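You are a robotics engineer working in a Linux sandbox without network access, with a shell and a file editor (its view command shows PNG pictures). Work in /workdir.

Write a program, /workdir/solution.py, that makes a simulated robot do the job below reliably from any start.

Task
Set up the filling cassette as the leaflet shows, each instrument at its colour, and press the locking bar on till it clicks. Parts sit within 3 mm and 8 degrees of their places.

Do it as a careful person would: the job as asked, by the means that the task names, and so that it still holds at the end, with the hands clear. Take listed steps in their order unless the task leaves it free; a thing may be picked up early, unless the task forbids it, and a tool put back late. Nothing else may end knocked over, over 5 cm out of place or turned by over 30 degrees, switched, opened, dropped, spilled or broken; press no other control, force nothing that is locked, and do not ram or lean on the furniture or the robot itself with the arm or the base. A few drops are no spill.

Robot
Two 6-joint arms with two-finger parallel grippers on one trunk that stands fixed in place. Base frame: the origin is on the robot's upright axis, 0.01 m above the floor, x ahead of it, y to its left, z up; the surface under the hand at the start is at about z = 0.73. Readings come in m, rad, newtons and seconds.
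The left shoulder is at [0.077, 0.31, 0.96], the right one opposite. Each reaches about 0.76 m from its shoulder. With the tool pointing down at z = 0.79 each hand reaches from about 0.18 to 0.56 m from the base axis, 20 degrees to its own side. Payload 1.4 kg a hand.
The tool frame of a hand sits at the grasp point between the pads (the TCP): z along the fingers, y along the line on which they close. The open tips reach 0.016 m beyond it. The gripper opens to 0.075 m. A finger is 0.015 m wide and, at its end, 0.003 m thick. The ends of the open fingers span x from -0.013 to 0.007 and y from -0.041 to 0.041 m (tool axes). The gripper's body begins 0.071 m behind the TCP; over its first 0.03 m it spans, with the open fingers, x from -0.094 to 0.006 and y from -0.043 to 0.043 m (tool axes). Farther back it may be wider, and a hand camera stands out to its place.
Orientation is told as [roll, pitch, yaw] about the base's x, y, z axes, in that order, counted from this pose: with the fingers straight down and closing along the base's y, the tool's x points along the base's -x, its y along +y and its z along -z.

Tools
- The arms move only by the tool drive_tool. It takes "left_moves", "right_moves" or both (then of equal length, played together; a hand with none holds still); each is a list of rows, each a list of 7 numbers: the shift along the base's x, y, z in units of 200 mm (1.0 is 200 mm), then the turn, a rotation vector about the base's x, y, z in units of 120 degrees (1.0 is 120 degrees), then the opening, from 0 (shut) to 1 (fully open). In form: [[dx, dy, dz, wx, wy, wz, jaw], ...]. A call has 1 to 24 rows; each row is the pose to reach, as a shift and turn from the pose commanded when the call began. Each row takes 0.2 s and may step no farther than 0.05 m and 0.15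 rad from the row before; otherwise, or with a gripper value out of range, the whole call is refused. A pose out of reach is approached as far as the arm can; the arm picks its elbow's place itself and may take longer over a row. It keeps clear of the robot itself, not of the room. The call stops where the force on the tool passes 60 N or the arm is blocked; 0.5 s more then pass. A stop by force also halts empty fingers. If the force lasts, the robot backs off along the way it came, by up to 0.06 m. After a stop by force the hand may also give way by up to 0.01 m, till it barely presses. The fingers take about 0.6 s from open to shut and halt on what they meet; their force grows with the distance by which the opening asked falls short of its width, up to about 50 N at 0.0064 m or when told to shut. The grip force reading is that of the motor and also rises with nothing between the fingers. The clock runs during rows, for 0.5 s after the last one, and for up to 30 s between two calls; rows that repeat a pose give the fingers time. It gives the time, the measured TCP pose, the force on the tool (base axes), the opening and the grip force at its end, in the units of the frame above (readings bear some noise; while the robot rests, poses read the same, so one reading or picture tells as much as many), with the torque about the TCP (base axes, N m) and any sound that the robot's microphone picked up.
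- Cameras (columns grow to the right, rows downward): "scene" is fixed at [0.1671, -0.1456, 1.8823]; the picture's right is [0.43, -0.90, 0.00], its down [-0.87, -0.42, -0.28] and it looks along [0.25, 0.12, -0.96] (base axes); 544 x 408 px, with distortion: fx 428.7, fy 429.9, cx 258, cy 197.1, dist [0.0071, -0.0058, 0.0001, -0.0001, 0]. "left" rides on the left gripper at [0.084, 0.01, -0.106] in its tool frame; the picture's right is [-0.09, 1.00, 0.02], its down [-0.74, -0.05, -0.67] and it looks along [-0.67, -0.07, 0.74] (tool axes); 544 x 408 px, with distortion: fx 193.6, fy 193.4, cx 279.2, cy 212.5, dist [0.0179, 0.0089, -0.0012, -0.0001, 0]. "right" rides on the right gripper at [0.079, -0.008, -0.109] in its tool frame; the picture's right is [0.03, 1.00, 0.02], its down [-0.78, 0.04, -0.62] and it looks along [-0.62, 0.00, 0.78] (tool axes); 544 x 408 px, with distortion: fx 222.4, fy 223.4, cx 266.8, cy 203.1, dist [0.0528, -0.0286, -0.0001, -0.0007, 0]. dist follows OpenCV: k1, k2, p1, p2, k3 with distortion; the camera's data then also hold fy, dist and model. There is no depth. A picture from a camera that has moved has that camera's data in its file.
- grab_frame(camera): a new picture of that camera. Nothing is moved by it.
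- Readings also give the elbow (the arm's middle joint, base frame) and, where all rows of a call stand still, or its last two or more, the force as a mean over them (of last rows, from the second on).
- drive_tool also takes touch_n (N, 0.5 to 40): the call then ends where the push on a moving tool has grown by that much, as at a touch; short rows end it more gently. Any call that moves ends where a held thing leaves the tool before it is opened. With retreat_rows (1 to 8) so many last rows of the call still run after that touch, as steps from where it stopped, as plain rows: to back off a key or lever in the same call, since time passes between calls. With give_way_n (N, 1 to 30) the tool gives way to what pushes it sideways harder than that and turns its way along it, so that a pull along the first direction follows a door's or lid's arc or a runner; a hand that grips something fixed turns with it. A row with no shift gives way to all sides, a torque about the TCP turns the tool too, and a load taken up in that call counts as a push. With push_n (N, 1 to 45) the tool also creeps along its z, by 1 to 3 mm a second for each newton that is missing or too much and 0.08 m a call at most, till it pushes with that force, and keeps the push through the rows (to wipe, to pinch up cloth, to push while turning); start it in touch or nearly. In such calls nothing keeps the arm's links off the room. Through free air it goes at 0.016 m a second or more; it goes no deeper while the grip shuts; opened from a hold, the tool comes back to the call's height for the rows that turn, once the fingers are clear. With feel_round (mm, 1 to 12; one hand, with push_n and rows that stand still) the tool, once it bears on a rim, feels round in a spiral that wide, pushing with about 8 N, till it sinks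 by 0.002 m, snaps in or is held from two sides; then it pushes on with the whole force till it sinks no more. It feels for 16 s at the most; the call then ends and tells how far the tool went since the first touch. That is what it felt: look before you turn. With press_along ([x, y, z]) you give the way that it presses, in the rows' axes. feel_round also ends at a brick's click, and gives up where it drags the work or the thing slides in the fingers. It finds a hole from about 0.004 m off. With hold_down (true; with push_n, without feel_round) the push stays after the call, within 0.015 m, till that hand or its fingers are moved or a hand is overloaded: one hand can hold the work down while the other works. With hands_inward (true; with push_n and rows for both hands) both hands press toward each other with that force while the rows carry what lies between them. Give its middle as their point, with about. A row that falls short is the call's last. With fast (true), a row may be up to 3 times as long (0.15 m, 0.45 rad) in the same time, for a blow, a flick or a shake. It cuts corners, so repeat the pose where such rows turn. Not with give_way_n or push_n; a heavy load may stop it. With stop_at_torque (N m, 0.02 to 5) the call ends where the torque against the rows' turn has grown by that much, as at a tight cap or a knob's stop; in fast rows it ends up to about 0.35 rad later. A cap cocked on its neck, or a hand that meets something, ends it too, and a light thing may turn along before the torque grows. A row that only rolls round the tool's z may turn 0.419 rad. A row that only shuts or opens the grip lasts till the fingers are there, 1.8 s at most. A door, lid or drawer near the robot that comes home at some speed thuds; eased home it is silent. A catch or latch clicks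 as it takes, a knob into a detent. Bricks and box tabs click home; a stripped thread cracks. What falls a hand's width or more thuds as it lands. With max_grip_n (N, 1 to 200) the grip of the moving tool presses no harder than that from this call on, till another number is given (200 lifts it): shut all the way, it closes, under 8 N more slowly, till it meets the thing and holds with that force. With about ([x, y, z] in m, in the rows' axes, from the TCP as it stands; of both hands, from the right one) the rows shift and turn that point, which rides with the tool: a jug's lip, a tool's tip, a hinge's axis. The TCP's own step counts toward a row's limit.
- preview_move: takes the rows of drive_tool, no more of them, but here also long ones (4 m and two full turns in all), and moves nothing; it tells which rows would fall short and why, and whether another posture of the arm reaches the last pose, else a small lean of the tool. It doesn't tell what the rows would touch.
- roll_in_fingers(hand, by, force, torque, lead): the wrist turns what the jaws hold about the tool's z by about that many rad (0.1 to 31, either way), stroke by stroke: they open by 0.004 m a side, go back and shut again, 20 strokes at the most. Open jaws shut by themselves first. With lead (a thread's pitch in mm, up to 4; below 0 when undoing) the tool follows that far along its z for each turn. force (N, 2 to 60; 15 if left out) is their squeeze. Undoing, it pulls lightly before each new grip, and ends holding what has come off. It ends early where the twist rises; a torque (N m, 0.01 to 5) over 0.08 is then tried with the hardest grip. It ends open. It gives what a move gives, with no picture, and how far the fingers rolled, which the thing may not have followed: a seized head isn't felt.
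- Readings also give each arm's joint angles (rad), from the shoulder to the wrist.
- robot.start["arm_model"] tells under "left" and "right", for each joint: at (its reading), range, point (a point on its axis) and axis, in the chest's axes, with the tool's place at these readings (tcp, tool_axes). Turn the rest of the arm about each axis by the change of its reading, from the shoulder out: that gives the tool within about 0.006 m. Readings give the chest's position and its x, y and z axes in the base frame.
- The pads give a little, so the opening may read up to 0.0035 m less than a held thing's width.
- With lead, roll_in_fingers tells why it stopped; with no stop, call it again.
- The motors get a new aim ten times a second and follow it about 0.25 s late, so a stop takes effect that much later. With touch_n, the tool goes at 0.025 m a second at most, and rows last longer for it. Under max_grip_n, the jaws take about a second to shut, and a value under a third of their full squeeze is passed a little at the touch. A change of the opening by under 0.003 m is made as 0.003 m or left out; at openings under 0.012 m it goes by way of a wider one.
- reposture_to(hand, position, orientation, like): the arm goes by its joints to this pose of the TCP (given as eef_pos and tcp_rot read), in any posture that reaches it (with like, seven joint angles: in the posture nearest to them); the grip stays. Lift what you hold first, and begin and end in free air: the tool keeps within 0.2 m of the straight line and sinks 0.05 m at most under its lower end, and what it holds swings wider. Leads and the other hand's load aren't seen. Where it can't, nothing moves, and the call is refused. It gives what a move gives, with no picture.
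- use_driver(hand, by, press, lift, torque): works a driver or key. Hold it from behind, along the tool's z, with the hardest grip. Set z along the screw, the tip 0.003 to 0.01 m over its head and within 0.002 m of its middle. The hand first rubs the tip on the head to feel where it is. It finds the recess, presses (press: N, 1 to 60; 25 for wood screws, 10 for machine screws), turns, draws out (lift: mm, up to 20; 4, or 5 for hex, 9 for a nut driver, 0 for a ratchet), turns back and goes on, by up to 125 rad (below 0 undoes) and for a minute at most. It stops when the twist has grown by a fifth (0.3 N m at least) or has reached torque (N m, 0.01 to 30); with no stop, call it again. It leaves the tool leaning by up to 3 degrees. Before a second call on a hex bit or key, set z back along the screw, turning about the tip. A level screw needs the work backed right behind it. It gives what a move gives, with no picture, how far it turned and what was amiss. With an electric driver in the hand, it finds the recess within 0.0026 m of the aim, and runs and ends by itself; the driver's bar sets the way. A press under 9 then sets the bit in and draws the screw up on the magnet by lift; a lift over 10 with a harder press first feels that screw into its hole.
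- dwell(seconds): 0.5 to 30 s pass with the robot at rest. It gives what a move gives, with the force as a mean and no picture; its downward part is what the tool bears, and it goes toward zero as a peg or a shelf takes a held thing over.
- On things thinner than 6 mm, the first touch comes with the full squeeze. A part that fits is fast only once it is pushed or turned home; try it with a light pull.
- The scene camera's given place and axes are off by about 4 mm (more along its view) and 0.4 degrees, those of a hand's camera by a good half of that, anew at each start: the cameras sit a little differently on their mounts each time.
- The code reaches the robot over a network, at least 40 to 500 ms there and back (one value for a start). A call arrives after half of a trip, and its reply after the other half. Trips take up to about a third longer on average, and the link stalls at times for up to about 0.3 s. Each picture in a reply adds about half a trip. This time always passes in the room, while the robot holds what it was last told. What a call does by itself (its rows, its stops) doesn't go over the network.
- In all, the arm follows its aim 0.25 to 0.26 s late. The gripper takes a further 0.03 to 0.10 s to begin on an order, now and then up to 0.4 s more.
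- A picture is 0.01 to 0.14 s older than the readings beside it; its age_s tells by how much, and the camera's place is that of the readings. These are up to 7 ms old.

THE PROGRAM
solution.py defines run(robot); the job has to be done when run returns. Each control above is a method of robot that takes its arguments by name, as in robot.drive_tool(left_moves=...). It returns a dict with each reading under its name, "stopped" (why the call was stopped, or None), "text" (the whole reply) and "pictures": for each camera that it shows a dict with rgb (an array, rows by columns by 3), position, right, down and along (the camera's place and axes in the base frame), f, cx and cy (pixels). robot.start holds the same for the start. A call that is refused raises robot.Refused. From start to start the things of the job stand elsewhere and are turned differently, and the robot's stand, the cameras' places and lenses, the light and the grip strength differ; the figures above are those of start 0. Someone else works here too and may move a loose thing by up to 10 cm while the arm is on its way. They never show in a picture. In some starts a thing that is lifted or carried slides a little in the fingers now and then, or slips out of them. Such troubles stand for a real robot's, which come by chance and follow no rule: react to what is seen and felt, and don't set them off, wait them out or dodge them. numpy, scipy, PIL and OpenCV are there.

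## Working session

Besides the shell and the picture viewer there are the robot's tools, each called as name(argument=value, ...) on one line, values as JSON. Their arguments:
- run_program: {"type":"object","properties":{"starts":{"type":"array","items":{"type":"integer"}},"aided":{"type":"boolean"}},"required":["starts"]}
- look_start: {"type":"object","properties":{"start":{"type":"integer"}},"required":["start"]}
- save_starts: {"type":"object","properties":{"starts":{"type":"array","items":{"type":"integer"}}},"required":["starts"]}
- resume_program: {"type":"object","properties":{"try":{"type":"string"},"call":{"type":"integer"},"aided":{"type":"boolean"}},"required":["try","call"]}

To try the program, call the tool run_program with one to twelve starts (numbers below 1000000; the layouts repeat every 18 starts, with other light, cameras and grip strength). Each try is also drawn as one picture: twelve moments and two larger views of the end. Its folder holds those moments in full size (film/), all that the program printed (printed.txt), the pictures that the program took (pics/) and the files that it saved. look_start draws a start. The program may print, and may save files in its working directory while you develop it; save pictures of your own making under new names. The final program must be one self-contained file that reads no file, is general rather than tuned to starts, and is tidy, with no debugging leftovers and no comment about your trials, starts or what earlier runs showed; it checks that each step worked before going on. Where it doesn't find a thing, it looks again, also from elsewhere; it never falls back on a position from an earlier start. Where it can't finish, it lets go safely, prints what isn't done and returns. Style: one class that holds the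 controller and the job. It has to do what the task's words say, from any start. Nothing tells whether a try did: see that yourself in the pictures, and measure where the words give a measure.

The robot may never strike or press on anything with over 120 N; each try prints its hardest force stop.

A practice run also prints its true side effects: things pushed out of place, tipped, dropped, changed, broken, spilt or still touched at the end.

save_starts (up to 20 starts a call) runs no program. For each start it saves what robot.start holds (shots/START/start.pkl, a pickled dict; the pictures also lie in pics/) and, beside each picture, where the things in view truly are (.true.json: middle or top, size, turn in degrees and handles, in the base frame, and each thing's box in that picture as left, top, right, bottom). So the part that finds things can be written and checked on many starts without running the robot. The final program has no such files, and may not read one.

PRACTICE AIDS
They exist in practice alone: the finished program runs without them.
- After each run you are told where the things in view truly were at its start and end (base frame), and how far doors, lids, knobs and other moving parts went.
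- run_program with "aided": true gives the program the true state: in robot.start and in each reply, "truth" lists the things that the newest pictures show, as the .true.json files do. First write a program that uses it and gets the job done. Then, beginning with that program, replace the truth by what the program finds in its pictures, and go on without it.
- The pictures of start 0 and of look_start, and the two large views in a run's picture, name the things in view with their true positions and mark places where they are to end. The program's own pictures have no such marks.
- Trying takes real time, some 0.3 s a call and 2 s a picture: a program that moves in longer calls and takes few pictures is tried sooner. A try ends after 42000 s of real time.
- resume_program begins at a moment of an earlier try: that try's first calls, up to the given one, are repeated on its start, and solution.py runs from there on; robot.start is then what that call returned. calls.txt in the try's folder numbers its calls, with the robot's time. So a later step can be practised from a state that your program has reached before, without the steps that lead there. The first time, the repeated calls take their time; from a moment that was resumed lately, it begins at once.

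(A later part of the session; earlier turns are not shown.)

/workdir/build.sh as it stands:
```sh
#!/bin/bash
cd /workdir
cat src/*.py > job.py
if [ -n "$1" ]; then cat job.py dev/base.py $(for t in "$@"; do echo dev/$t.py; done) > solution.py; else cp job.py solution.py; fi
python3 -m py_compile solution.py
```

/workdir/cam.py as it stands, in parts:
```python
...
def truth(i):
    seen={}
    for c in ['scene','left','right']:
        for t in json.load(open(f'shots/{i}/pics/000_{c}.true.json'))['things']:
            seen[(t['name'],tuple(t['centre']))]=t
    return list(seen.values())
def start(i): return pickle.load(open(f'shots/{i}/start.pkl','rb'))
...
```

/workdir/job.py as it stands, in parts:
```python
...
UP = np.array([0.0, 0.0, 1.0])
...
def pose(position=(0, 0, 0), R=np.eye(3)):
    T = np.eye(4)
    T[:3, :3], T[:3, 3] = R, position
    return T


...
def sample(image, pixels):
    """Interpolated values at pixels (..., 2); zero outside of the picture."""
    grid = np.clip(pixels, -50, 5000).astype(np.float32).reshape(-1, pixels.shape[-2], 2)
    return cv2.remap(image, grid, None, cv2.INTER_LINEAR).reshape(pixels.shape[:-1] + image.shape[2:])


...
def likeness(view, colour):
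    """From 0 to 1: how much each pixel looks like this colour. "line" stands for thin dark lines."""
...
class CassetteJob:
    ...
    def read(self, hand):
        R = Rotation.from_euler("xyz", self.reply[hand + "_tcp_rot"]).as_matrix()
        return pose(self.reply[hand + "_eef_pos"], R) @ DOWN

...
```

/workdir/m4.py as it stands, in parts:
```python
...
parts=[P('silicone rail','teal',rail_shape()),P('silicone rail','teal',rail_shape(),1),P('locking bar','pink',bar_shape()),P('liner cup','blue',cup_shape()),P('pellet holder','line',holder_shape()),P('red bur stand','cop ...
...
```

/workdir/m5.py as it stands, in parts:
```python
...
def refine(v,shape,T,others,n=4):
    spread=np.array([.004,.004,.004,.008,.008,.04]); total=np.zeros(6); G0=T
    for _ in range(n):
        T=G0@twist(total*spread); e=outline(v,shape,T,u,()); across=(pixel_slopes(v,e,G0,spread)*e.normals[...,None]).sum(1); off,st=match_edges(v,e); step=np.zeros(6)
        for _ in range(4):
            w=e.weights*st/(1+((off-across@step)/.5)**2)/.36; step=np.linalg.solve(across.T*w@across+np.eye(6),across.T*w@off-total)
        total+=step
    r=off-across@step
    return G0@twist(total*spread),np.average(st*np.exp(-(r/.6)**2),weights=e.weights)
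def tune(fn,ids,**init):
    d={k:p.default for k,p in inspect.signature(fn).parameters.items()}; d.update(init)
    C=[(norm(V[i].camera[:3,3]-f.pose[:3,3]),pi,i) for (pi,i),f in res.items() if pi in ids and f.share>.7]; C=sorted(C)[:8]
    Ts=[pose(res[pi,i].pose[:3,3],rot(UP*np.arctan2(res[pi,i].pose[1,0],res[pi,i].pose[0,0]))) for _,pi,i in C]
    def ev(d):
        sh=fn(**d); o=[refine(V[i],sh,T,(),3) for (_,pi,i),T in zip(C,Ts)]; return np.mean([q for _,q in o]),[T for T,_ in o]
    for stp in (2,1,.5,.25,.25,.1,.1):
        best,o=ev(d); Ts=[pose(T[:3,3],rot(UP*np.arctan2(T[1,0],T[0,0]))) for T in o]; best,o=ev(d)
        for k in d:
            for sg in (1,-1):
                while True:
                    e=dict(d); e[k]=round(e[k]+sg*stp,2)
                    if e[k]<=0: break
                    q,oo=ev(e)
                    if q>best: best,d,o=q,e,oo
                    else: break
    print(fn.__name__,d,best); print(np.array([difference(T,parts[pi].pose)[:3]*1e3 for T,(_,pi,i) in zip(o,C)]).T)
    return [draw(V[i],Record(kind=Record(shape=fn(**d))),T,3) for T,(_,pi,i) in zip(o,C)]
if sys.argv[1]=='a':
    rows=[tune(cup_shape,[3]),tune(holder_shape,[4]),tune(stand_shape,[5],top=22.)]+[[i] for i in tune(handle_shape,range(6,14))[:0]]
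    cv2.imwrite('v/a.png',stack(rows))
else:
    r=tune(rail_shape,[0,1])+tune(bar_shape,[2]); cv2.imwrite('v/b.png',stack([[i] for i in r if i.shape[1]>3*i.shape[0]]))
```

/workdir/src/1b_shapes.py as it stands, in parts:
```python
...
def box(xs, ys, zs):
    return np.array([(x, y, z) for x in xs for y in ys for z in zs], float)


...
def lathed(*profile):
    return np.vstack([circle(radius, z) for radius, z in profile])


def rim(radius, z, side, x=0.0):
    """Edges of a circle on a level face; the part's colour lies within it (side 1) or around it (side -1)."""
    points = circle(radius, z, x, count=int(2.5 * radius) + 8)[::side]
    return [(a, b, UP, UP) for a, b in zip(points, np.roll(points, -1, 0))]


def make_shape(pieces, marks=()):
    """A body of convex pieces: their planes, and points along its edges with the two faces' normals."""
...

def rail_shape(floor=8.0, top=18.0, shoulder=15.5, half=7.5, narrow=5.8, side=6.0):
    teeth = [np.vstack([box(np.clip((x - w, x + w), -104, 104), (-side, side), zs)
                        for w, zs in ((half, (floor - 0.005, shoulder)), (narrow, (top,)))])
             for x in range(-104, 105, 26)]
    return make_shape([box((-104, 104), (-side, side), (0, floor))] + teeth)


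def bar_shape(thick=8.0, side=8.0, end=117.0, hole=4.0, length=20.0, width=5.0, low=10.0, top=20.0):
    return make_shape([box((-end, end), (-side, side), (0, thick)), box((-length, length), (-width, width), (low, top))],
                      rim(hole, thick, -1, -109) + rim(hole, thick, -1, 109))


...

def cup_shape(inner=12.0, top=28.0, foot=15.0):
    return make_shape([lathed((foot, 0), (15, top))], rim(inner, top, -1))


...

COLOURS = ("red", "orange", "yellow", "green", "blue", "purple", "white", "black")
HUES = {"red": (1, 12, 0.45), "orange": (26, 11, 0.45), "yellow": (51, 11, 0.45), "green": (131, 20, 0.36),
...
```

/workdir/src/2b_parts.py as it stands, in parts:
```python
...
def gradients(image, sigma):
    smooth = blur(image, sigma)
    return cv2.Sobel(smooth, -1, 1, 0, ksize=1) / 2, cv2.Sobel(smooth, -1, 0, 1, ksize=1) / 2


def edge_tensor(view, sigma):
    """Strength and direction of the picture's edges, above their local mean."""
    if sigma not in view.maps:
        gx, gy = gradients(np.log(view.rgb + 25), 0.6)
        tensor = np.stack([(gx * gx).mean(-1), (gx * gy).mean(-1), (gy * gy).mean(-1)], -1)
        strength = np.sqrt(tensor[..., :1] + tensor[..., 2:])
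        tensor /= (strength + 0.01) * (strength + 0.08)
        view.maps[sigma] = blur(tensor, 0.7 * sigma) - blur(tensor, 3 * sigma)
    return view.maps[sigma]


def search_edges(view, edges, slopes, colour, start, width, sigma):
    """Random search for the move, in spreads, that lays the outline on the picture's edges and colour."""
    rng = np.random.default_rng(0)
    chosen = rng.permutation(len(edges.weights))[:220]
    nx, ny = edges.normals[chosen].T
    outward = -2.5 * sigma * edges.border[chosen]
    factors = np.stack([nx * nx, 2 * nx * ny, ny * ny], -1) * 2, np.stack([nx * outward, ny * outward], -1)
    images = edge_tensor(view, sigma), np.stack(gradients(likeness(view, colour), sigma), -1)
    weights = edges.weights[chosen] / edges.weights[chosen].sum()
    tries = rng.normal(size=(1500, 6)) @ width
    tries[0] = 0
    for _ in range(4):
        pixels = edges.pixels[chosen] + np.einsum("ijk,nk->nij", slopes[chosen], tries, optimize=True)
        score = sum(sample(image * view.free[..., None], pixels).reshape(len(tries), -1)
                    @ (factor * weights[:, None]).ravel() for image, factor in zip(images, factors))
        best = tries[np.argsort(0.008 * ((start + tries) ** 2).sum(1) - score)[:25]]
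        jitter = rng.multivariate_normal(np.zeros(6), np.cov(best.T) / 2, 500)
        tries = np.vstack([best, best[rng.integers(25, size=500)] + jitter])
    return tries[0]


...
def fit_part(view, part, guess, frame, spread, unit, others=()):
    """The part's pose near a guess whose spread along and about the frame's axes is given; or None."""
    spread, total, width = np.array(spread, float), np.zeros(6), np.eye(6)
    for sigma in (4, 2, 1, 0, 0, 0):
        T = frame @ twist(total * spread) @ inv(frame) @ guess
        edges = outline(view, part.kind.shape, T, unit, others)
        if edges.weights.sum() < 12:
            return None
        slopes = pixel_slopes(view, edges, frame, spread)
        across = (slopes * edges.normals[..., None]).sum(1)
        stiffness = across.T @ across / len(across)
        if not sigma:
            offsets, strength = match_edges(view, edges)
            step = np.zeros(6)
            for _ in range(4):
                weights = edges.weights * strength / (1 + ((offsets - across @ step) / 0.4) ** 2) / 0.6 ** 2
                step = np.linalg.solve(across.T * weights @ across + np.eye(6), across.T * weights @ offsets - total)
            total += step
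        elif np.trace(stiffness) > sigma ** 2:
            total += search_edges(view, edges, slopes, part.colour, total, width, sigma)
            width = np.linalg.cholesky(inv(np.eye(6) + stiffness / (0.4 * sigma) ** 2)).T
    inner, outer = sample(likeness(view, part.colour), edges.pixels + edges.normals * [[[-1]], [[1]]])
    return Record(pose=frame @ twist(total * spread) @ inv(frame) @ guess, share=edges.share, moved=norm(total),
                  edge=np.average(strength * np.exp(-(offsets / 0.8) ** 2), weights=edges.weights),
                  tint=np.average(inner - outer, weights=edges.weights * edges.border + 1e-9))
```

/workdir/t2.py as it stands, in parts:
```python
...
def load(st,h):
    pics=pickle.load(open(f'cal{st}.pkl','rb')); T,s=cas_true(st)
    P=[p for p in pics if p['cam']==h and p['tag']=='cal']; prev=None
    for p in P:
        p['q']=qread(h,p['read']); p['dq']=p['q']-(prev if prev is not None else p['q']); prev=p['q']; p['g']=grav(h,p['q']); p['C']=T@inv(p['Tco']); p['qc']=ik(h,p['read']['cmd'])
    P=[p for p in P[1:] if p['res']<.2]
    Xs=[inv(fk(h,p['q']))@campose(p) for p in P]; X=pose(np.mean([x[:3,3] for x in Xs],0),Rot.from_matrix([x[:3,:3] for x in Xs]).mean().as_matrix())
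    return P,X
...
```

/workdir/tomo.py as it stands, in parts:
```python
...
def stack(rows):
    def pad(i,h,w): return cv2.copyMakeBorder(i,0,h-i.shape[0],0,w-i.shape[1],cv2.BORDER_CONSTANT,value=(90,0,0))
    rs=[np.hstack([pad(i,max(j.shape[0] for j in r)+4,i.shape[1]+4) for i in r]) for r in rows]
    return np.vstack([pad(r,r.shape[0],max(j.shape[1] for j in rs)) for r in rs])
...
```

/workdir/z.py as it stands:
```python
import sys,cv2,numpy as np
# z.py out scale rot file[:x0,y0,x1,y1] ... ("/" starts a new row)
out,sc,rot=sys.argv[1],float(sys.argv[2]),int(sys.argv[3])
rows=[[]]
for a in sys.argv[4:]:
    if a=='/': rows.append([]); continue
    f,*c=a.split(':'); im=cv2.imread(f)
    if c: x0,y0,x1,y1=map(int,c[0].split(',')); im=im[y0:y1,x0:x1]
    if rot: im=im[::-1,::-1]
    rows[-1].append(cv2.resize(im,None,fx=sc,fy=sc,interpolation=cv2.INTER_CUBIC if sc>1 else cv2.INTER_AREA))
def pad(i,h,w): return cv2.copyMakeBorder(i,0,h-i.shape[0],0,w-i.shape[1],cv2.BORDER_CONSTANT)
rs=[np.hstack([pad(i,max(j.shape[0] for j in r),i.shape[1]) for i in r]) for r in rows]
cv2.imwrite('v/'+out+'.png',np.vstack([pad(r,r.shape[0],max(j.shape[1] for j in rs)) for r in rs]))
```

View /workdir/v/a.png

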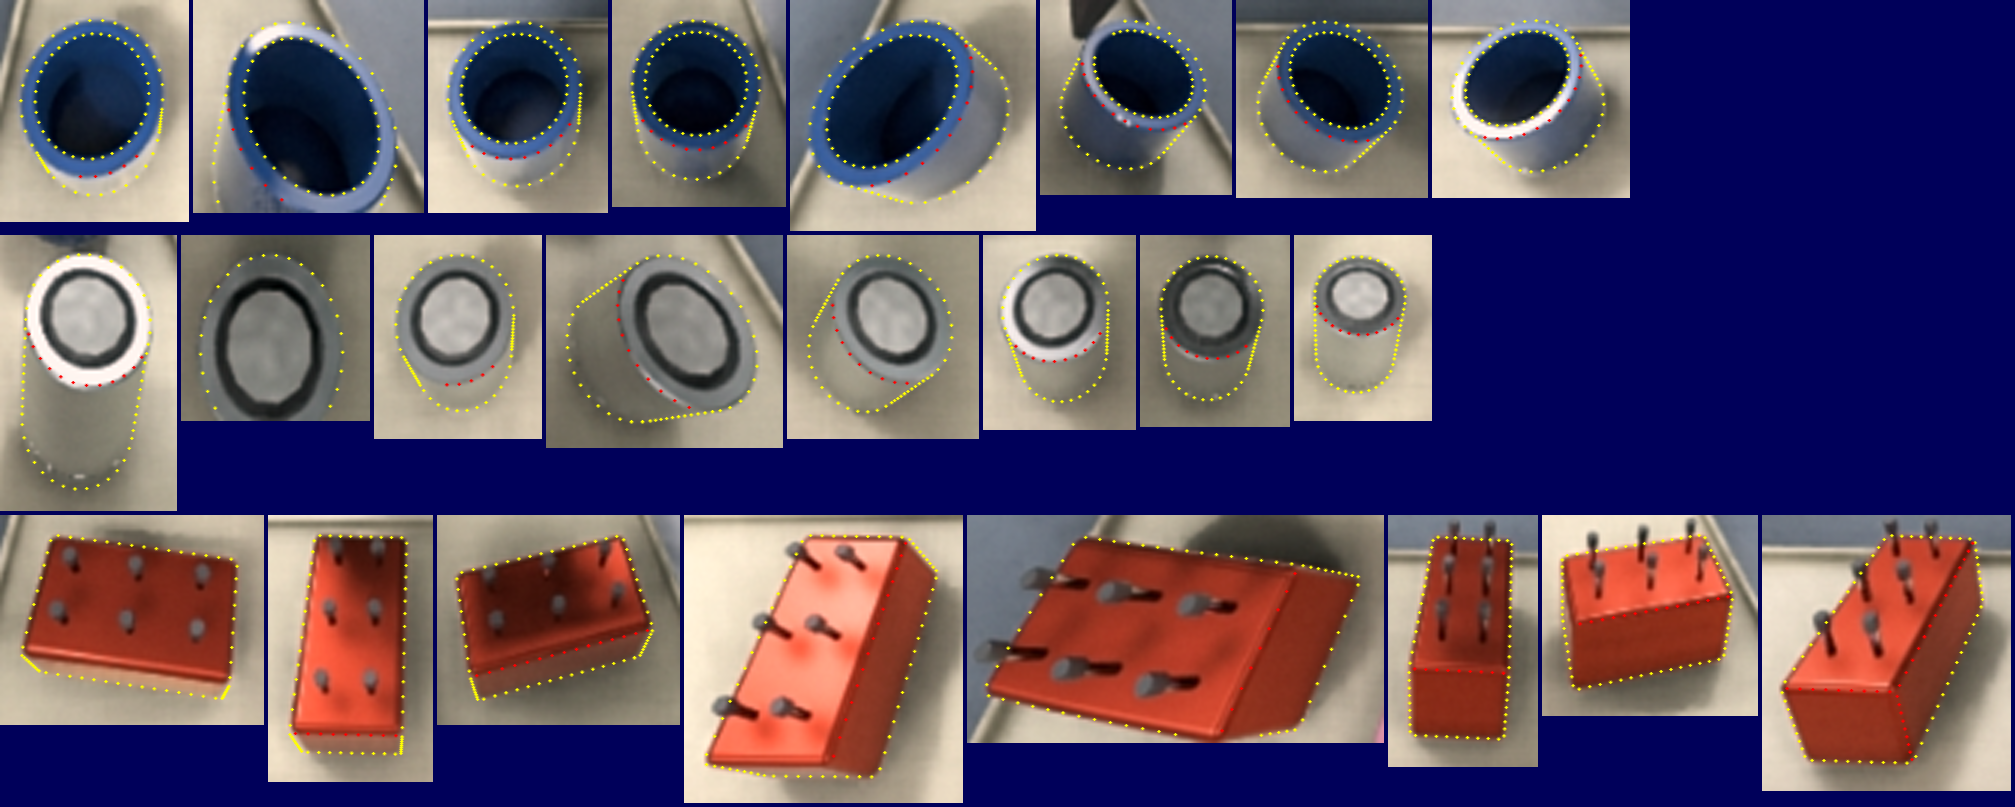

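View /workdir/v/b.png

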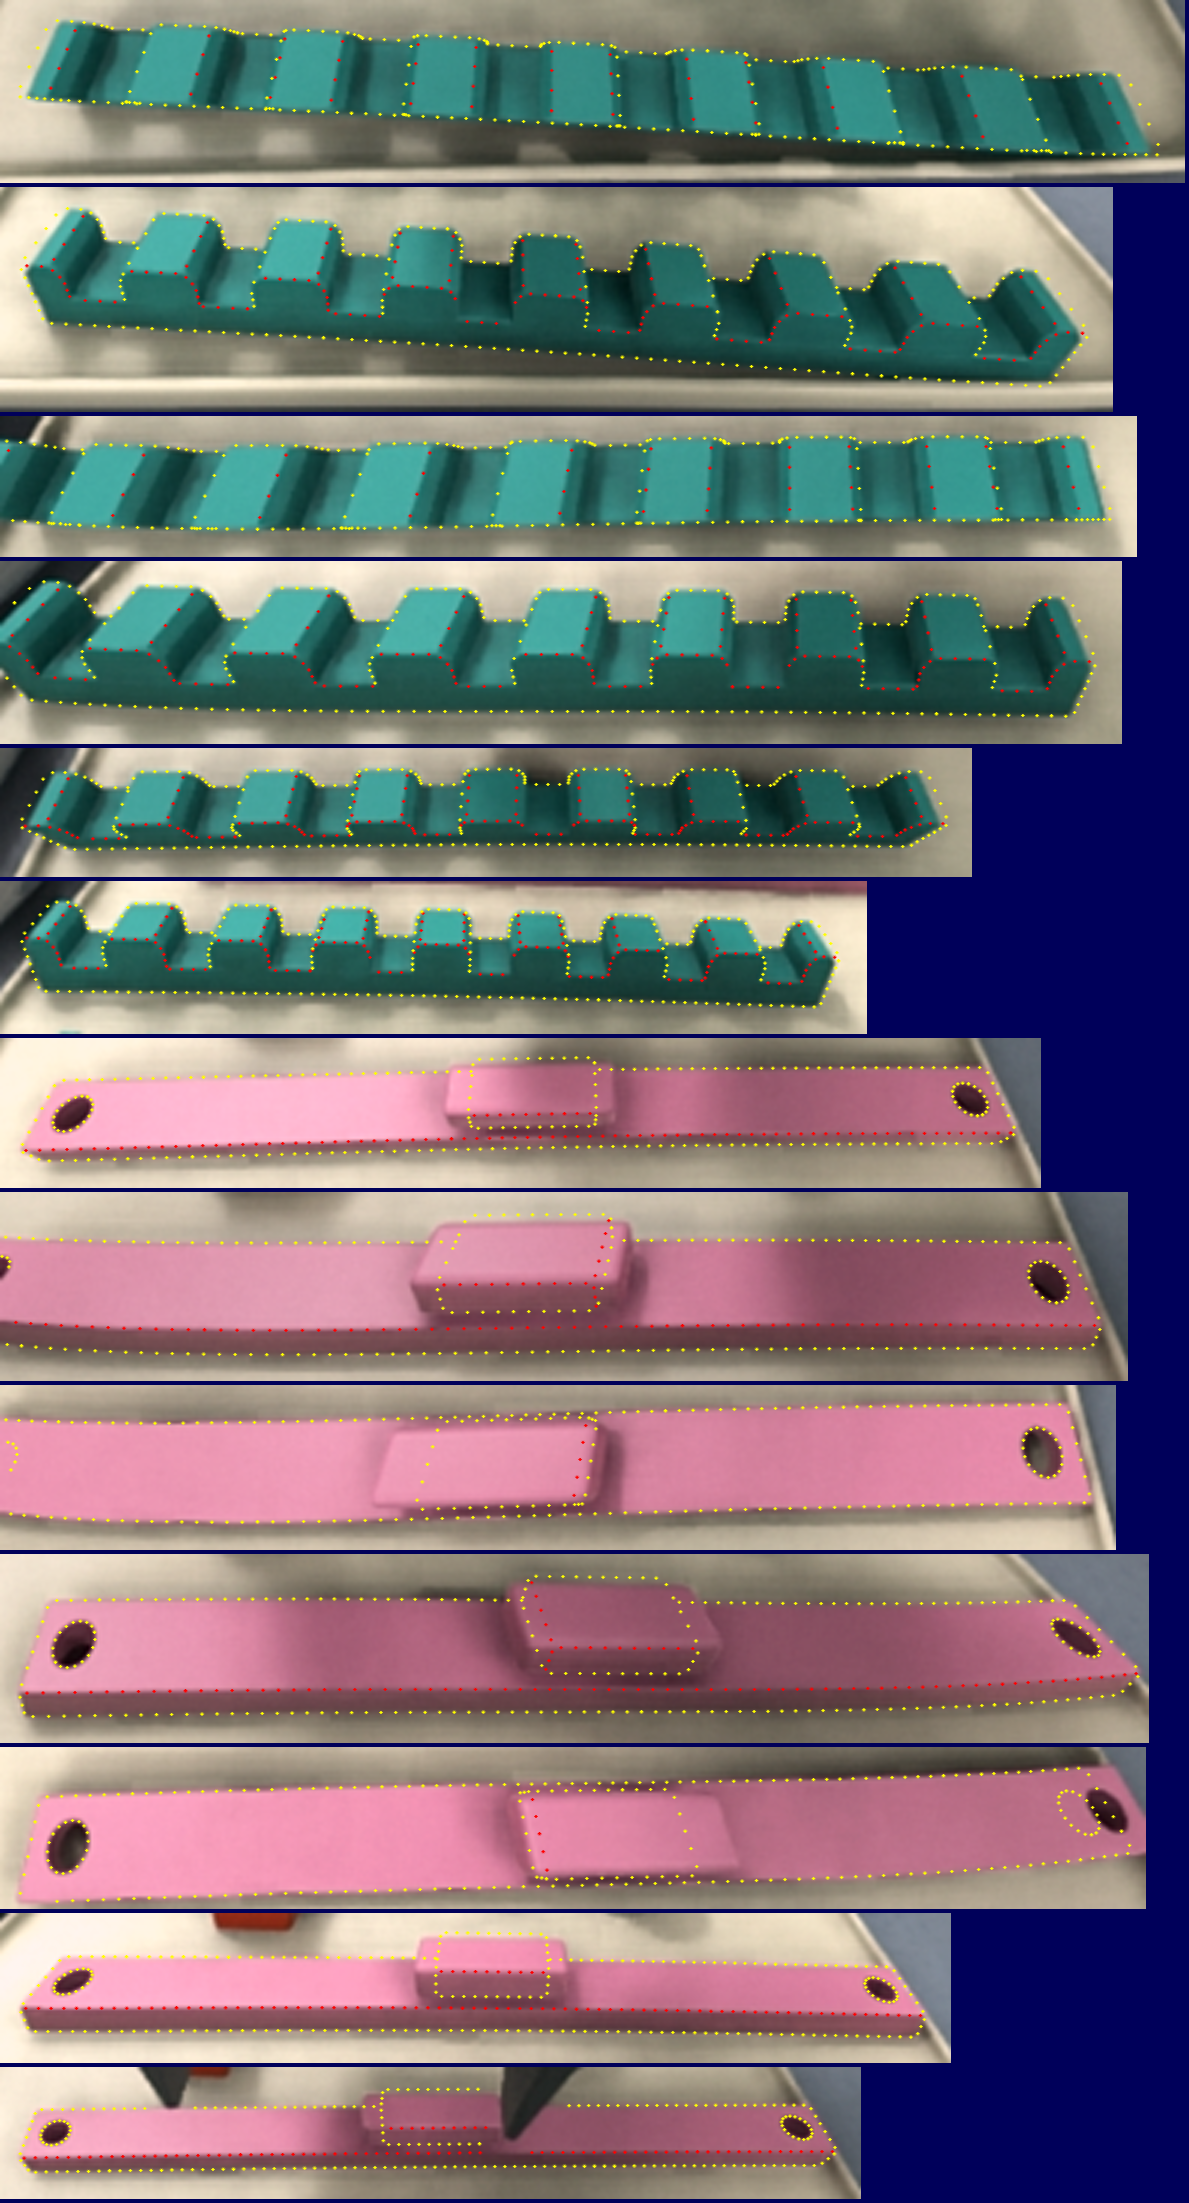

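```bash
cd /workdir && python3 - <<'E'
s=open('src/1b_shapes.py').read()
a=s.index('def rail_shape'); b=s.index('def bar_shape')
s=s[:a]+'''def rail_shape(floor=8.6, top=19.0, shoulder=15.5, half=7.5, chamfer=1.7, side=6.0):
    teeth = []
    for x in range(-104, 105, 26):
        ends = np.clip([x - half, x + half], -104, 104)
        teeth.append(np.vstack([box(ends, (-side, side), (floor, shoulder)),
                                box(ends + [chamfer, -chamfer], (-side, side), (top,))]))
    return make_shape([box((-104, 104), (-side, side), (0, floor))] + teeth)


'''+s[b:]
a=s.index('def cup_shape'); b=s.index('COLOURS =')
s=s[:a]+'''def cup_shape(inner=12.0, top=25.6, radius=15.0):
    return make_shape([lathed((radius, 0), (radius, top))], rim(inner, top, -1))


def holder_shape(inner=6.7, outer=8.3, dome=2.0, top=33.0, radius=12.0):
    return make_shape([lathed((radius, 0), (radius, top - dome))], rim(inner, top, -1) + rim(outer, top, 1))


def stand_shape(top=24.0, width=11.6, length=21.6):
    return make_shape([box((-width, width), (-length, length), (0.3, top))])


'''+s[b:]
open('src/1b_shapes.py','w').write(s)
s=open('src/2b_parts.py').read()
s=s.replace('''    chosen = rng.permutation(len(edges.weights))[:220]
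''','''    across = (slopes * edges.normals[..., None]).sum(1)
    leverage = (across @ inv(across.T * edges.weights @ across + 20 * np.eye(6)) * across).sum(1)
    importance = np.cumsum(edges.weights * (leverage + 1e-9) ** 0.7)
    chosen = np.searchsorted(importance, (np.arange(200) + 0.5) / 200 * importance[-1])
''').replace('''    weights = edges.weights[chosen] / edges.weights[chosen].sum()
''','').replace('''sample(image * view.free[..., None], pixels).reshape(len(tries), -1)
                    @ (factor * weights[:, None]).ravel() for''','''sample(image, pixels).reshape(len(tries), -1) @ factor.ravel() / len(chosen)
                    for''').replace('''    images = edge_tensor(view, sigma), np.stack(gradients(likeness(view, colour), sigma), -1)
''','''    images = edge_tensor(view, sigma), np.stack(gradients(likeness(view, colour), sigma), -1) * view.free[..., None]
''').replace("tensor /= (strength + 0.01) * (strength + 0.08)","tensor *= view.free[..., None] / ((strength + 0.01) * (strength + 0.08))")
open('src/2b_parts.py','w').write(s)
s=open('m5.py').read()
s=s.replace("spread=np.array([.004,.004,.004,","spread=np.array([.004,.004,ZS,").replace("def tune(fn,ids,**init):","def tune(fn,ids,zs=.004,**init):\n    global ZS; ZS=zs")
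s=s.replace("np.average(st*np.exp(-(r/.6)**2),weights=e.weights)","np.sum(st*np.exp(-(r/.6)**2)*e.weights)/e.weights.sum()**.7")
s=s.replace("Ts=[pose(T[:3,3],rot(UP*np.arctan2(T[1,0],T[0,0]))) for T in o]","Ts=[pose([*T[:2,3],T[2,3] if zs>.001 else parts[0].pose[2,3]+.0002],rot(UP*np.arctan2(T[1,0],T[0,0]))) for T in o]")
s=s.replace("tune(cup_shape,[3]),tune(holder_shape,[4]),tune(stand_shape,[5],top=22.)]+[[i] for i in tune(handle_shape,range(6,14))[:0]]","tune(cup_shape,[3],.0004),tune(holder_shape,[4],.0004),tune(stand_shape,[5],.0004)][1:]").replace("(2,1,.5,.25,.25,.1,.1)","(1,.5,.25,.25,.1,.1)").replace("if i.shape[1]>3*i.shape[0]]","if i.shape[1]>3*i.shape[0]][1::2]")
open('m5.py','w').write(s)
E
./build.sh; export OMP_NUM_THREADS=1; python3 m4.py | grep -v min; (python3 m5.py a & python3 m5.py b; wait); python3 z.py c 0.8 0 v/a.png / v/b.png
```

```text
silicone rail 11
  med [-0.01 -1.19  0.41 -4.13  2.02 -5.71  0.78  0.7   0.44  0.14]
  sd  [0.66 0.5  0.96 4.33 4.59 1.71 0.18 0.11 0.08 0.03]
silicone rail 17
  med [ 0.13 -0.3   0.15 -3.58  3.53  6.11  0.69  0.74  0.37  0.06]
  sd  [0.74 0.68 1.04 4.09 3.34 3.61 0.17 0.12 0.1  0.03]
locking bar 18
  med [-0.14 -1.23 -0.93 -4.33  4.42  2.94  0.88  0.57  0.52  0.07]
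  sd  [0.93 1.11 1.21 6.4  6.58 3.31 0.17 0.08 0.08 0.03]
liner cup 25
  med [ 0.22 -0.44 -0.51 -2.27  2.06 -0.02  1.    0.67  0.12  0.07]
  sd  [0.78 1.28 0.63 3.04 2.33 4.57 0.07 0.11 0.14 0.01]
pellet holder 22
  med [-1.11 -0.89  1.95 -0.24  1.49  0.08  1.    0.5   0.34  0.06]
  sd  [0.97 1.39 2.19 6.4  5.21 6.33 0.12 0.04 0.1  0.  ]
red bur stand 27
  med [-1.   -1.2  -0.01 -3.06  0.1   1.86  1.    0.71  0.75  0.06]
  sd  [0.77 0.74 0.89 6.21 5.32 8.65 0.14 0.08 0.11 0.01]
red mirror 9
  med [-0.91  0.54 -0.34  0.05 -0.46 -4.9   1.    0.51  0.37  0.13]
  sd  [0.87 0.79 2.16 0.13 2.26 3.4  0.07 0.07 0.13 0.03]
orange explorer 6
  med [-3.17  1.87 -0.17 -0.08  2.43 -9.82  0.91  0.61  0.36  0.07]
  sd  [0.63 0.5  0.74 0.17 2.23 3.95 0.05 0.05 0.03 0.01]
yellow pocket probe 10
  med [-1.24 -0.35 -1.5   0.04  0.38 -3.8   0.94  0.56  0.36  0.07]
  sd  [1.16 2.06 1.33 0.12 1.28 2.87 0.13 0.08 0.09 0.01]
green excavator 5
  med [ -1.52   0.64  -1.09   0.08   1.7  -11.42   0.89   0.43   0.39   0.07]
  sd  [0.53 0.77 0.9  0.51 1.9  4.02 0.02 0.03 0.07 0.  ]
blue plugger 7
  med [-1.7   1.24 -1.17  0.01  1.77 -7.28  0.96  0.47  0.48  0.08]
  sd  [0.83 0.71 1.17 0.25 2.34 3.47 0.08 0.04 0.06 0.  ]
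purple burnisher 9
  med [-2.01  2.2  -0.25  0.03  1.13 -5.27  1.    0.36  0.38  0.07]
  sd  [1.02 1.39 2.79 0.19 2.19 4.06 0.06 0.04 0.14 0.01]
white liner applicator 6
  med [-2.75  1.   -1.52  0.05  2.16 -6.82  0.96  0.66  0.32  0.07]
  sd  [0.67 0.42 0.55 0.19 3.54 3.36 0.05 0.07 0.07 0.  ]
black composite paddle 8
  med [-1.05  0.5  -1.71 -0.01  0.32 -7.2   1.    0.69  0.35  0.07]
  sd  [0.8  0.61 0.55 0.33 2.36 3.63 0.03 0.06 0.08 0.  ]
cup_shape {'inner': 12.0, 'top': 25.6, 'radius': 15.0} 2.668243740007118
[[-0.85 -0.54  0.29 -0.1   1.74  0.41 -0.54 -1.49]
 [-1.01 -0.41 -0.09 -0.11  0.04 -0.39 -0.43 -1.98]
 [ 0.17  0.28 -0.01  0.14  0.1   0.11 -0.01  0.06]]
holder_shape {'inner': 8.95, 'outer': 8.95, 'dome': 0.05, 'top': 33.05, 'radius': 12.0} 2.6889310704945952
[[ 0.36 -0.16 -1.57 -0.62  0.96 -1.11  0.27 -0.3 ]
 [-0.33 -1.38 -1.64 -0.26 -0.33 -0.79 -0.92 -0.49]
 [ 0.31  0.12  0.2   0.32  0.75  0.   -0.3   0.3 ]]
stand_shape {'top': 24.45, 'width': 11.7, 'length': 21.5} 2.383729241452315
[[-0.67 -1.12  0.04 -1.44 -1.66 -1.57 -2.46 -0.32]
 [ 0.2  -0.31 -0.62 -1.16 -1.12 -1.8  -2.6  -0.74]
 [ 0.14  0.35  0.39  0.12 -0.06 -0.04 -0.26 -0.11]]
rail_shape {'floor': 8.8, 'top': 19.3, 'shoulder': 15.75, 'half': 7.35, 'chamfer': 1.7, 'side': 5.9} 3.901274548800887
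[[ 0.85 -0.55 -0.15 -0.98  0.46 -0.71  0.17  0.07]
 [-1.2  -1.64 -0.32 -1.22 -0.27 -0.86 -0.84 -0.71]
 [ 0.31  0.08  0.15 -0.32 -0.05 -0.31  0.65 -0.17]]
bar_shape {'thick': 8.65, 'side': 7.9, 'end': 117.0, 'hole': 4.0, 'length': 19.55, 'width': 5.75, 'low': 9.8, 'top': 19.0} 3.2666681490240115
[[ 0.13 -0.95 -0.19 -0.28  0.72 -0.86  0.67  0.  ]
 [-1.33 -2.59 -2.72 -2.06 -0.28 -2.19 -1.24 -0.7 ]
 [-0.45 -0.76 -4.26 -0.62 -3.16 -0.8  -0.37 -1.39]]
```

View /workdir/v/c.png

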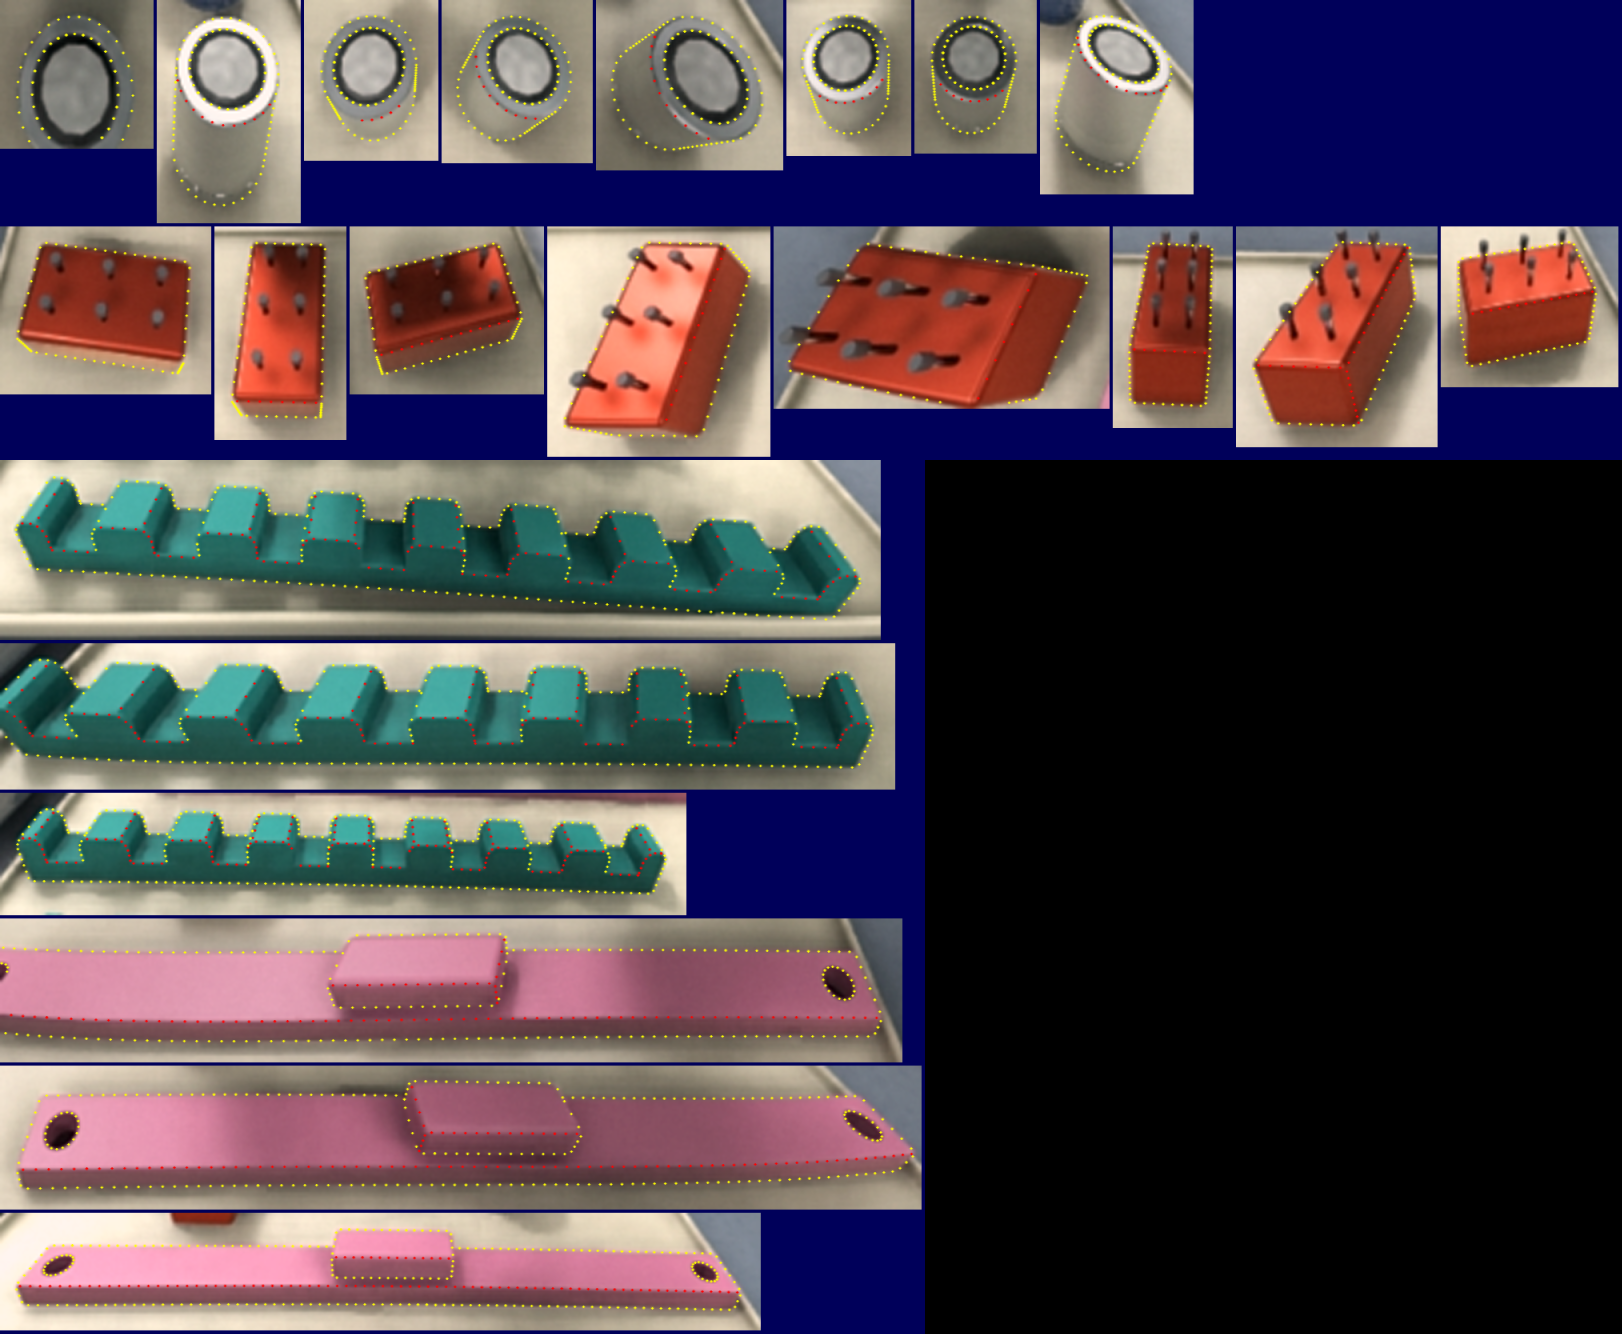

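```bash
cd /workdir && sed -n '/^def run/,$p' runs/006_start16/solution.py; head -c 5000 runs/006_start16/printed.txt; ls runs/006_start16; head -12 runs/007_start16/calls.txt | cut -c1-300
```

```text
def run(robot):
    x=X(robot); h='right'; out=open('o.txt','w')
    x.go('left',pose([.25,.47,.97],ori(0,0,0)))
    T0=pose([.40,-.1,.80],ori(0,0,1.57))
    x.go(h,pose([0,0,.1])@T0); x.go(h,T0)
    def show(tag,r):
        T=read(h,r); C=x.cmd[h][0]
        print(tag,(C[:3,3]-T0[:3,3])*1e3,(T[:3,3]-T0[:3,3])*1e3,rv(T[:3,:3]@T0[:3,:3].T)*1e3,((ik(h,C)-canon(h,r[h+'_joint angles']))*1e3).round(),r[h+'_contact_force'],file=out)
    show('a',x.last); x.pic(h)
    for i in range(2): show('hold',x.go(h,T0))
    x.last=robot.dwell(seconds=3); show('dwell',x.last); x.pic(h)
    for ax in range(3):
        for d in [1,2,3,5,4,3,2,0]:
            show('s',x.go(h,pose(np.eye(3)[ax]*d/1e3)@T0)); x.pic(h)
    rng=np.random.default_rng(0)
    for i in range(6):
        T=pose(rng.normal(size=3)*.003)@T0; q=ik(h,T); a=np.array([4,7,10,10,8,6])*1e-3
        show('dith',x.rows(h,[fk(h,q+a*(1.3*(1-k/10))*(-1)**k) for k in range(11) for _ in range(2)])); x.pic(h)
    T0=pose([.40,-.1,.78],ori(0,0,1.57)); x.go(h,pose([0,0,.08])@x.cmd[h][0]); x.go(h,pose([0,0,.06])@T0); x.go(h,T0)
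    for d in range(14,50,4): show('z',x.go(h,pose([0,0,-d/1e3])@T0)); x.pic(h,'z')
    x.go(h,T0)
    r=x.go(h,pose([0,0,-.05])@T0,touch_n=5); show('t',r); print(r['text'][:600],file=out)
    show('t0',x.rows(h,[x.cmd[h][0]])); show('t0',x.go(h,pose([0,0,.02])@x.cmd[h][0]))
    x.save()
stopped stopped in row 2 (right hand): the force on the tool changed by as much as was asked; the commanded pose now lies on the row's line, as far along as the tool got
calls.txt
film
film.png
log.pkl
o.txt
pics
printed.txt
solution.py
1 3.2 s drive_tool
2 5.4 s drive_tool
3 5.5 s grab_frame
4 8.7 s drive_tool
5 9.5 s drive_tool
6 9.6 s grab_frame
7 13.0 s drive_tool
8 13.8 s drive_tool
9 13.9 s grab_frame
10 16.2 s drive_tool
11 17.0 s drive_tool
12 17.0 s grab_frame
```

```bash
cd /workdir && python3 - <<'E'
import cam, numpy as np
for i in range(18):
    T=cam.truth(i); s=f'{i:2d} '
    for n,k in (('filling cassette','C'),('silicone rail','r'),('locking bar','b'),('pellet holder','h'),('liner cup','c'),('red bur stand','s'),('grey drying tray','G'),('red mirror','m')):
        for t in T:
            if t['name']==n: s+=f"{k}({t['centre'][0]*100:.0f},{t['centre'][1]*100:.0f}"+(f",{t['yaw']:.0f}" if k in 'CGsb' else '')+") "
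    print(s, sorted(set(t['name'] for t in T)-set(t['name'] for t in cam.truth(0))))
E
```

```text
 0 C(47,-16,98) r(47,-48) r(50,-47) b(55,-48,99) h(63,-56) c(59,-46) s(61,-37,10) m(49,12)  []
 1 C(45,0,-86) r(38,-34) r(42,-33) b(47,-32,95) h(53,-40) c(51,-30) s(52,-25,154) m(43,27)  []
 2 C(47,0,-80) r(47,-32) r(51,-33) b(54,-30,111) h(60,-37) c(57,-28) s(56,-22,-148) G(47,31,-103) m(46,27)  ['grey drying tray']
 3 C(39,-12,-91) r(29,-44) r(34,-43) b(38,-45,92) h(42,-50) c(43,-44) s(44,-38,85) m(37,15)  []
 4 C(50,-5,-94) r(50,-38) r(53,-39) b(57,-37,109) h(66,-40) c(61,-35) s(59,-28,37) m(51,20)  []
 5 C(41,1,-87) r(35,-31) r(39,-32) b(46,-30,92) h(53,-37) c(52,-32) s(51,-24,-58) G(45,31,-89) m(45,26)  ['grey drying tray']
 6 C(53,-3,-83) r(46,-39) r(49,-38) b(54,-35,103) h(62,-43) c(59,-36) s(58,-29,151) m(50,24)  []
 7 C(36,0,-87) r(31,-28) r(36,-28) b(38,-29,-94) h(45,-39) c(44,-27) s(46,-22,116) m(39,28)  []
 8 C(44,-8,-84) r(37,-42) r(44,-40) b(47,-41,84) h(53,-48) c(52,-41) s(53,-35,116) G(39,24,-79) m(40,19)  ['grey drying tray']
 9 C(49,-13,-95) r(44,-43) r(49,-42) b(52,-41,-95) h(57,-40) c(60,-45) s(59,-36,99) m(50,13)  []
10 C(51,-7,155) r(43,-38) r(47,-40) b(51,-41,87) h(56,-52) c(57,-42) s(57,-36,-131) m(52,19)  []
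11 C(48,-12,178) r(42,-47) r(48,-44) b(51,-46,89) h(55,-53) c(57,-45) s(56,-38,-91) m(50,14)  []
12 C(52,-4,11) r(47,-39) r(52,-37) b(56,-37,87) h(59,-48) c(62,-41) s(61,-30,-54) m(51,16)  []
13 C(46,-17,-96) r(37,-46) r(42,-50) b(47,-48,97) h(51,-54) c(53,-47) s(50,-40,92) m(46,11)  []
14 C(44,-12,-84) r(39,-45) r(43,-44) b(47,-45,80) h(50,-53) c(52,-44) s(53,-38,101) G(41,19,-82) m(41,15)  ['grey drying tray']
15 C(45,-13,-98) r(36,-41) r(40,-45) b(45,-42,79) h(50,-49) c(52,-45) s(52,-39,-65) m(48,11)  []
16 C(39,-11,-88) r(30,-42) r(35,-40) b(40,-43,94) h(45,-48) c(46,-42) s(44,-35,92) G(38,20,-91) m(38,15)  ['grey drying tray']
17 C(47,-12,-85) r(43,-41) r(48,-42) b(51,-41,96) h(56,-50) c(57,-39) s(56,-34,87) m(45,17)  []
```

```bash
cd /workdir && cut -c1-150 runs/006_start16/o.txt | sed 's/  */ /g' | head -52; python3 - <<'E'
import pickle
r=pickle.load(open('/workdir/shots/16/start.pkl','rb')); print(r.keys())
E
```

```text
a [0. 0. 0.] [0.3 0.2 0.7] [ 7. -2. -12.] [ 2. 3. -0. 2. 5. -9.] [-1.1, -0.9, 2.7]
hold [0. 0. 0.] [0.3 0.1 0.7] [ 7. -0. -12.] [ 2. 3. -0. 2. 5. -9.] [-1.0, -0.7, 1.5]
hold [0. 0. 0.] [0.3 0.1 0.7] [ 7. -0. -12.] [ 2. 3. -0. 2. 5. -9.] [-0.4, -0.2, 1.2]
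dwell [0. 0. 0.] [0.3 0.1 0.7] [ 7. -0. -12.] [ 2. 3. -0. 2. 5. -9.] [-0.7, -0.3, 1.7]
s [1. 0. 0.] [0.3 0.1 0.7] [ 7. -0. -12.] [ 1. 5. -5. 5. 5. -10.] [-0.9, -0.6, 1.7]
s [2. 0. 0.] [2.3 0.2 0.5] [ 7. -2. -10.] [ 4. 3. -3. 6. 5. -8.] [-3.9, -2.1, -0.6]
s [3. 0. 0.] [3.4 0.8 1.1] [ 9. -3.1 -10. ] [ 0. 4. 1. 4. 5. -10.] [-3.9, -2.2, 1.8]
s [5. 0. 0.] [5.5 0.9 0.4] [ 9. -3.1 -10. ] [ 2. 3. -2. 6. 5. -8.] [-5.4, -2.8, 1.0]
s [4. 0. 0.] [5. 1.3 0.7] [ 7. -3. -10.] [ 1. -0. 4. 3. 5. -7.] [-2.5, -2.3, 1.6]
s [3. 0. 0.] [ 3.4 1.1 -0.5] [ 5. -0. -8.] [ 0. -3. 2. 2. 5. -6.] [2.0, 0.8, 0.7]
s [2. 0. 0.] [ 2. 0.4 -1. ] [ 4. 3. -6.] [ 2. -4. 4. -0. 5. -4.] [3.3, 1.6, -0.6]
s [0. 0. 0.] [-0.3 -0.4 0.2] [ 3. 4. -5.] [ 2. -0. 2. -3. 5. -2.] [5.2, 4.2, -2.1]
s [0. 1. 0.] [0.9 1. 0.7] [ 5. 2. -5.] [ 3. -0. 3. -1. 5. -2.] [-2.3, -1.0, -0.8]
s [0. 2. 0.] [0.4 1.6 0.5] [ 5. 2. -3.] [ 3. 2. -0. 1. 5. 0.] [-0.2, -0.7, -0.6]
s [0. 3. 0.] [0. 2.1 0.5] [ 5. 2. -1.] [ 3. 4. -4. 2. 5. 2.] [-1.2, -0.7, -0.4]
s [0. 5. 0.] [1. 4.4 1.2] [ 7. -2. 1.] [ 4. 6. -4. 3. 5. 4.] [-3.7, -2.7, 0.6]
s [0. 4. 0.] [1.4 4. 1.1] [ 9. -4. -1.] [ 3. 4. -1. 4. 5. 2.] [1.6, 0.9, 1.0]
s [0. 3. 0.] [0.4 3. 0.8] [ 5. -0. -2.] [ 3. 2. -1. 2. 5. 0.] [1.3, 0.7, 0.3]
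s [0. 2. 0.] [-0.7 1.8 -0.2] [ 4. 4. -3.] [ 1. 2. -2. 1. 5. -2.] [3.3, 2.1, -0.5]
s [0. 0. 0.] [-1.1 -0.1 0.1] [ 2. 5. -6.] [ 1. -0. -0. -3. 5. -6.] [3.7, 3.3, -2.0]
s [0. 0. 1.] [-0.3 -0.5 1.1] [ 3. 3. -8.] [ 2. 1. -2. 0. 5. -6.] [4.2, 3.7, -1.5]
s [0. 0. 2.] [-0.6 0.1 2.1] [ 5. 2. -6.] [ 1. 3. -5. 3. 5. -6.] [2.4, 1.3, -1.3]
s [0. 0. 3.] [-0.6 0.1 2. ] [ 5. 2. -6.] [ 1. 1. -6. 7. 5. -6.] [2.9, 3.5, -0.2]
s [0. 0. 5.] [-0.9 -0.2 3.7] [ 5. 2. -6.] [ 2. 1. -9. 8. 5. -6.] [1.4, 1.2, -2.2]
s [0. 0. 4.] [0.2 0.2 3.9] [ 7. -0. -6.] [ 2. 2. -3. 5. 5. -6.] [-2.2, -1.5, -1.0]
s [0. 0. 3.] [0.1 0.5 3.8] [ 7. -0. -6.] [ 1. 4. -2. 4. 5. -6.] [-3.3, -1.6, 0.3]
s [0. 0. 2.] [0.3 0. 3.6] [ 7. -0. -8.] [ 2. 5. -1. 0. 5. -6.] [-1.0, -0.5, 1.2]
s [0. 0. 0.] [0.3 0.3 2.2] [ 7. -0. -6.] [ 1. 5. 2. -3. 5. -6.] [-0.9, -0.6, 2.2]
dith [ 0.4 -0.4 1.9] [1.1 0.3 2.5] [ 2. -1. -1.] [ 0. -1. 4. 0. 2. -1.] [-2.0, -2.7, 0.1]
dith [ 0.3 -1.6 1.1] [-0.1 -1.8 0.4] [-3. 2. -2.] [-1. -3. 3. -3. -2. -3.] [3.7, 2.0, -0.5]
dith [ 3.9 2.8 -2.1] [ 4.6 2.8 -1.3] [0. 0. 1.] [ 1. 1. 2. -3. -0. 1.] [3.8, 2.7, 0.5]
dith [-3.8 -1.9 0.1] [-3.8 -1.9 -0.8] [ 2. -0. 1.] [ 1. -1. -1. 4. 2. 0.] [-1.6, -1.8, 0.4]
dith [-7. -0.7 -3.7] [-6.6 -0.9 -3.7] [2. 0. 3.] [ 1. 2. -1. 1. -0. 3.] [-2.1, -1.0, -0.2]
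dith [-2.2 -1.6 -0.9] [-3. -2.2 -1.2] [-2. 0. -1.] [-1. 2. -5. 1. -2. -2.] [0.5, -0.4, 0.0]
z [ 0. 0. -14.] [ 0. -0.9 -12.9] [-0. -3. -3.] [ 1. 8. -7. 5. -2. -2.] [-0.7, -0.3, 2.5]
z [ 0. 0. -18.] [ -1. -1.8 -16.6] [-0. -3. -4.] [ 1. 10. -13. 6. -2. -2.] [-1.4, 0.0, 1.4]
z [ 0. 0. -22.] [ -1.4 -1. -20.8] [-0. -3. -3.] [ -1. 11. -14. 5. -2. -2.] [0.3, 0.6, 1.9]
z [ 0. 0. -26.] [ -1.3 -1.9 -23.1] [-2. 0. -3.] [ 1. 13. -11. -3. -2. -2.] [-2.3, -1.0, 4.8]
z [ 0. 0. -30.] [ -2.1 -1.4 -23.9] [-4. 2. -1.] [ -1. 18. -7. -15. -2. -4.] [-1.8, -1.6, 11.0]
z [ 0. 0. -34.] [ -1.9 -1.7 -24.5] [-9. 5. -3.] [ -1. 22. 2. -32. -3. -4.] [-2.0, -1.1, 16.6]
z [ 0. 0. -38.] [ -2.6 -2.1 -25.5] [-14. 4. -3.] [ -3. 27. 4. -42. -9. -6.] [-0.1, 1.2, 24.9]
z [ 0. 0. -42.] [ -4.4 -4.2 -27.6] [-19. 12.1 -4.1] [ -1. 34. 2. -56. -9. -6.] [1.9, 2.7, 30.2]
z [ 0. 0. -46.] [ -5.9 -5.2 -30.9] [-25.9 19.1 -4.2] [ -3. 32. 4. -69. -10. -7.] [-0.3, 1.1, 31.9]
t [ 0. 0. -50.] [ 0.5 -0.1 -22.6] [-3. -5. -5.] [ -1. 63. 11. -72. -5. -6.] [0.5, 2.2, 1.8]
clock: 78.7
left_eef_pos: [0.2501, 0.4694, 0.9707]
left_tcp_rot: [0.009, -0.002, 0.005]
left_contact_force: [-0.1, 0.3, 0.6]
left_torque: [-0.01, -0.02, 0.02]
left_finger_gap: 0.0749
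left_grip_force: 0.0
left_joint angles: [-0.623, 0.059, 0.0, 1.801, 1.274, 1.576, -0.618]
dict_keys(['stopped', 'text', 'clock', 'left_eef_pos', 'left_tcp_rot', 'left_contact_force', 'left_torque', 'left_finger_gap', 'left_grip_force', 'left_joint angles', 'left_elbow', 'right_eef_pos', 'right_tcp_rot', 'right_contact_force', 'right_torque', 'right_finger_gap', 'right_grip_force', 'right_joint angles', 'right_elbow', 'chest position', 'chest axes', 'pictures', 'arm_model'])
```

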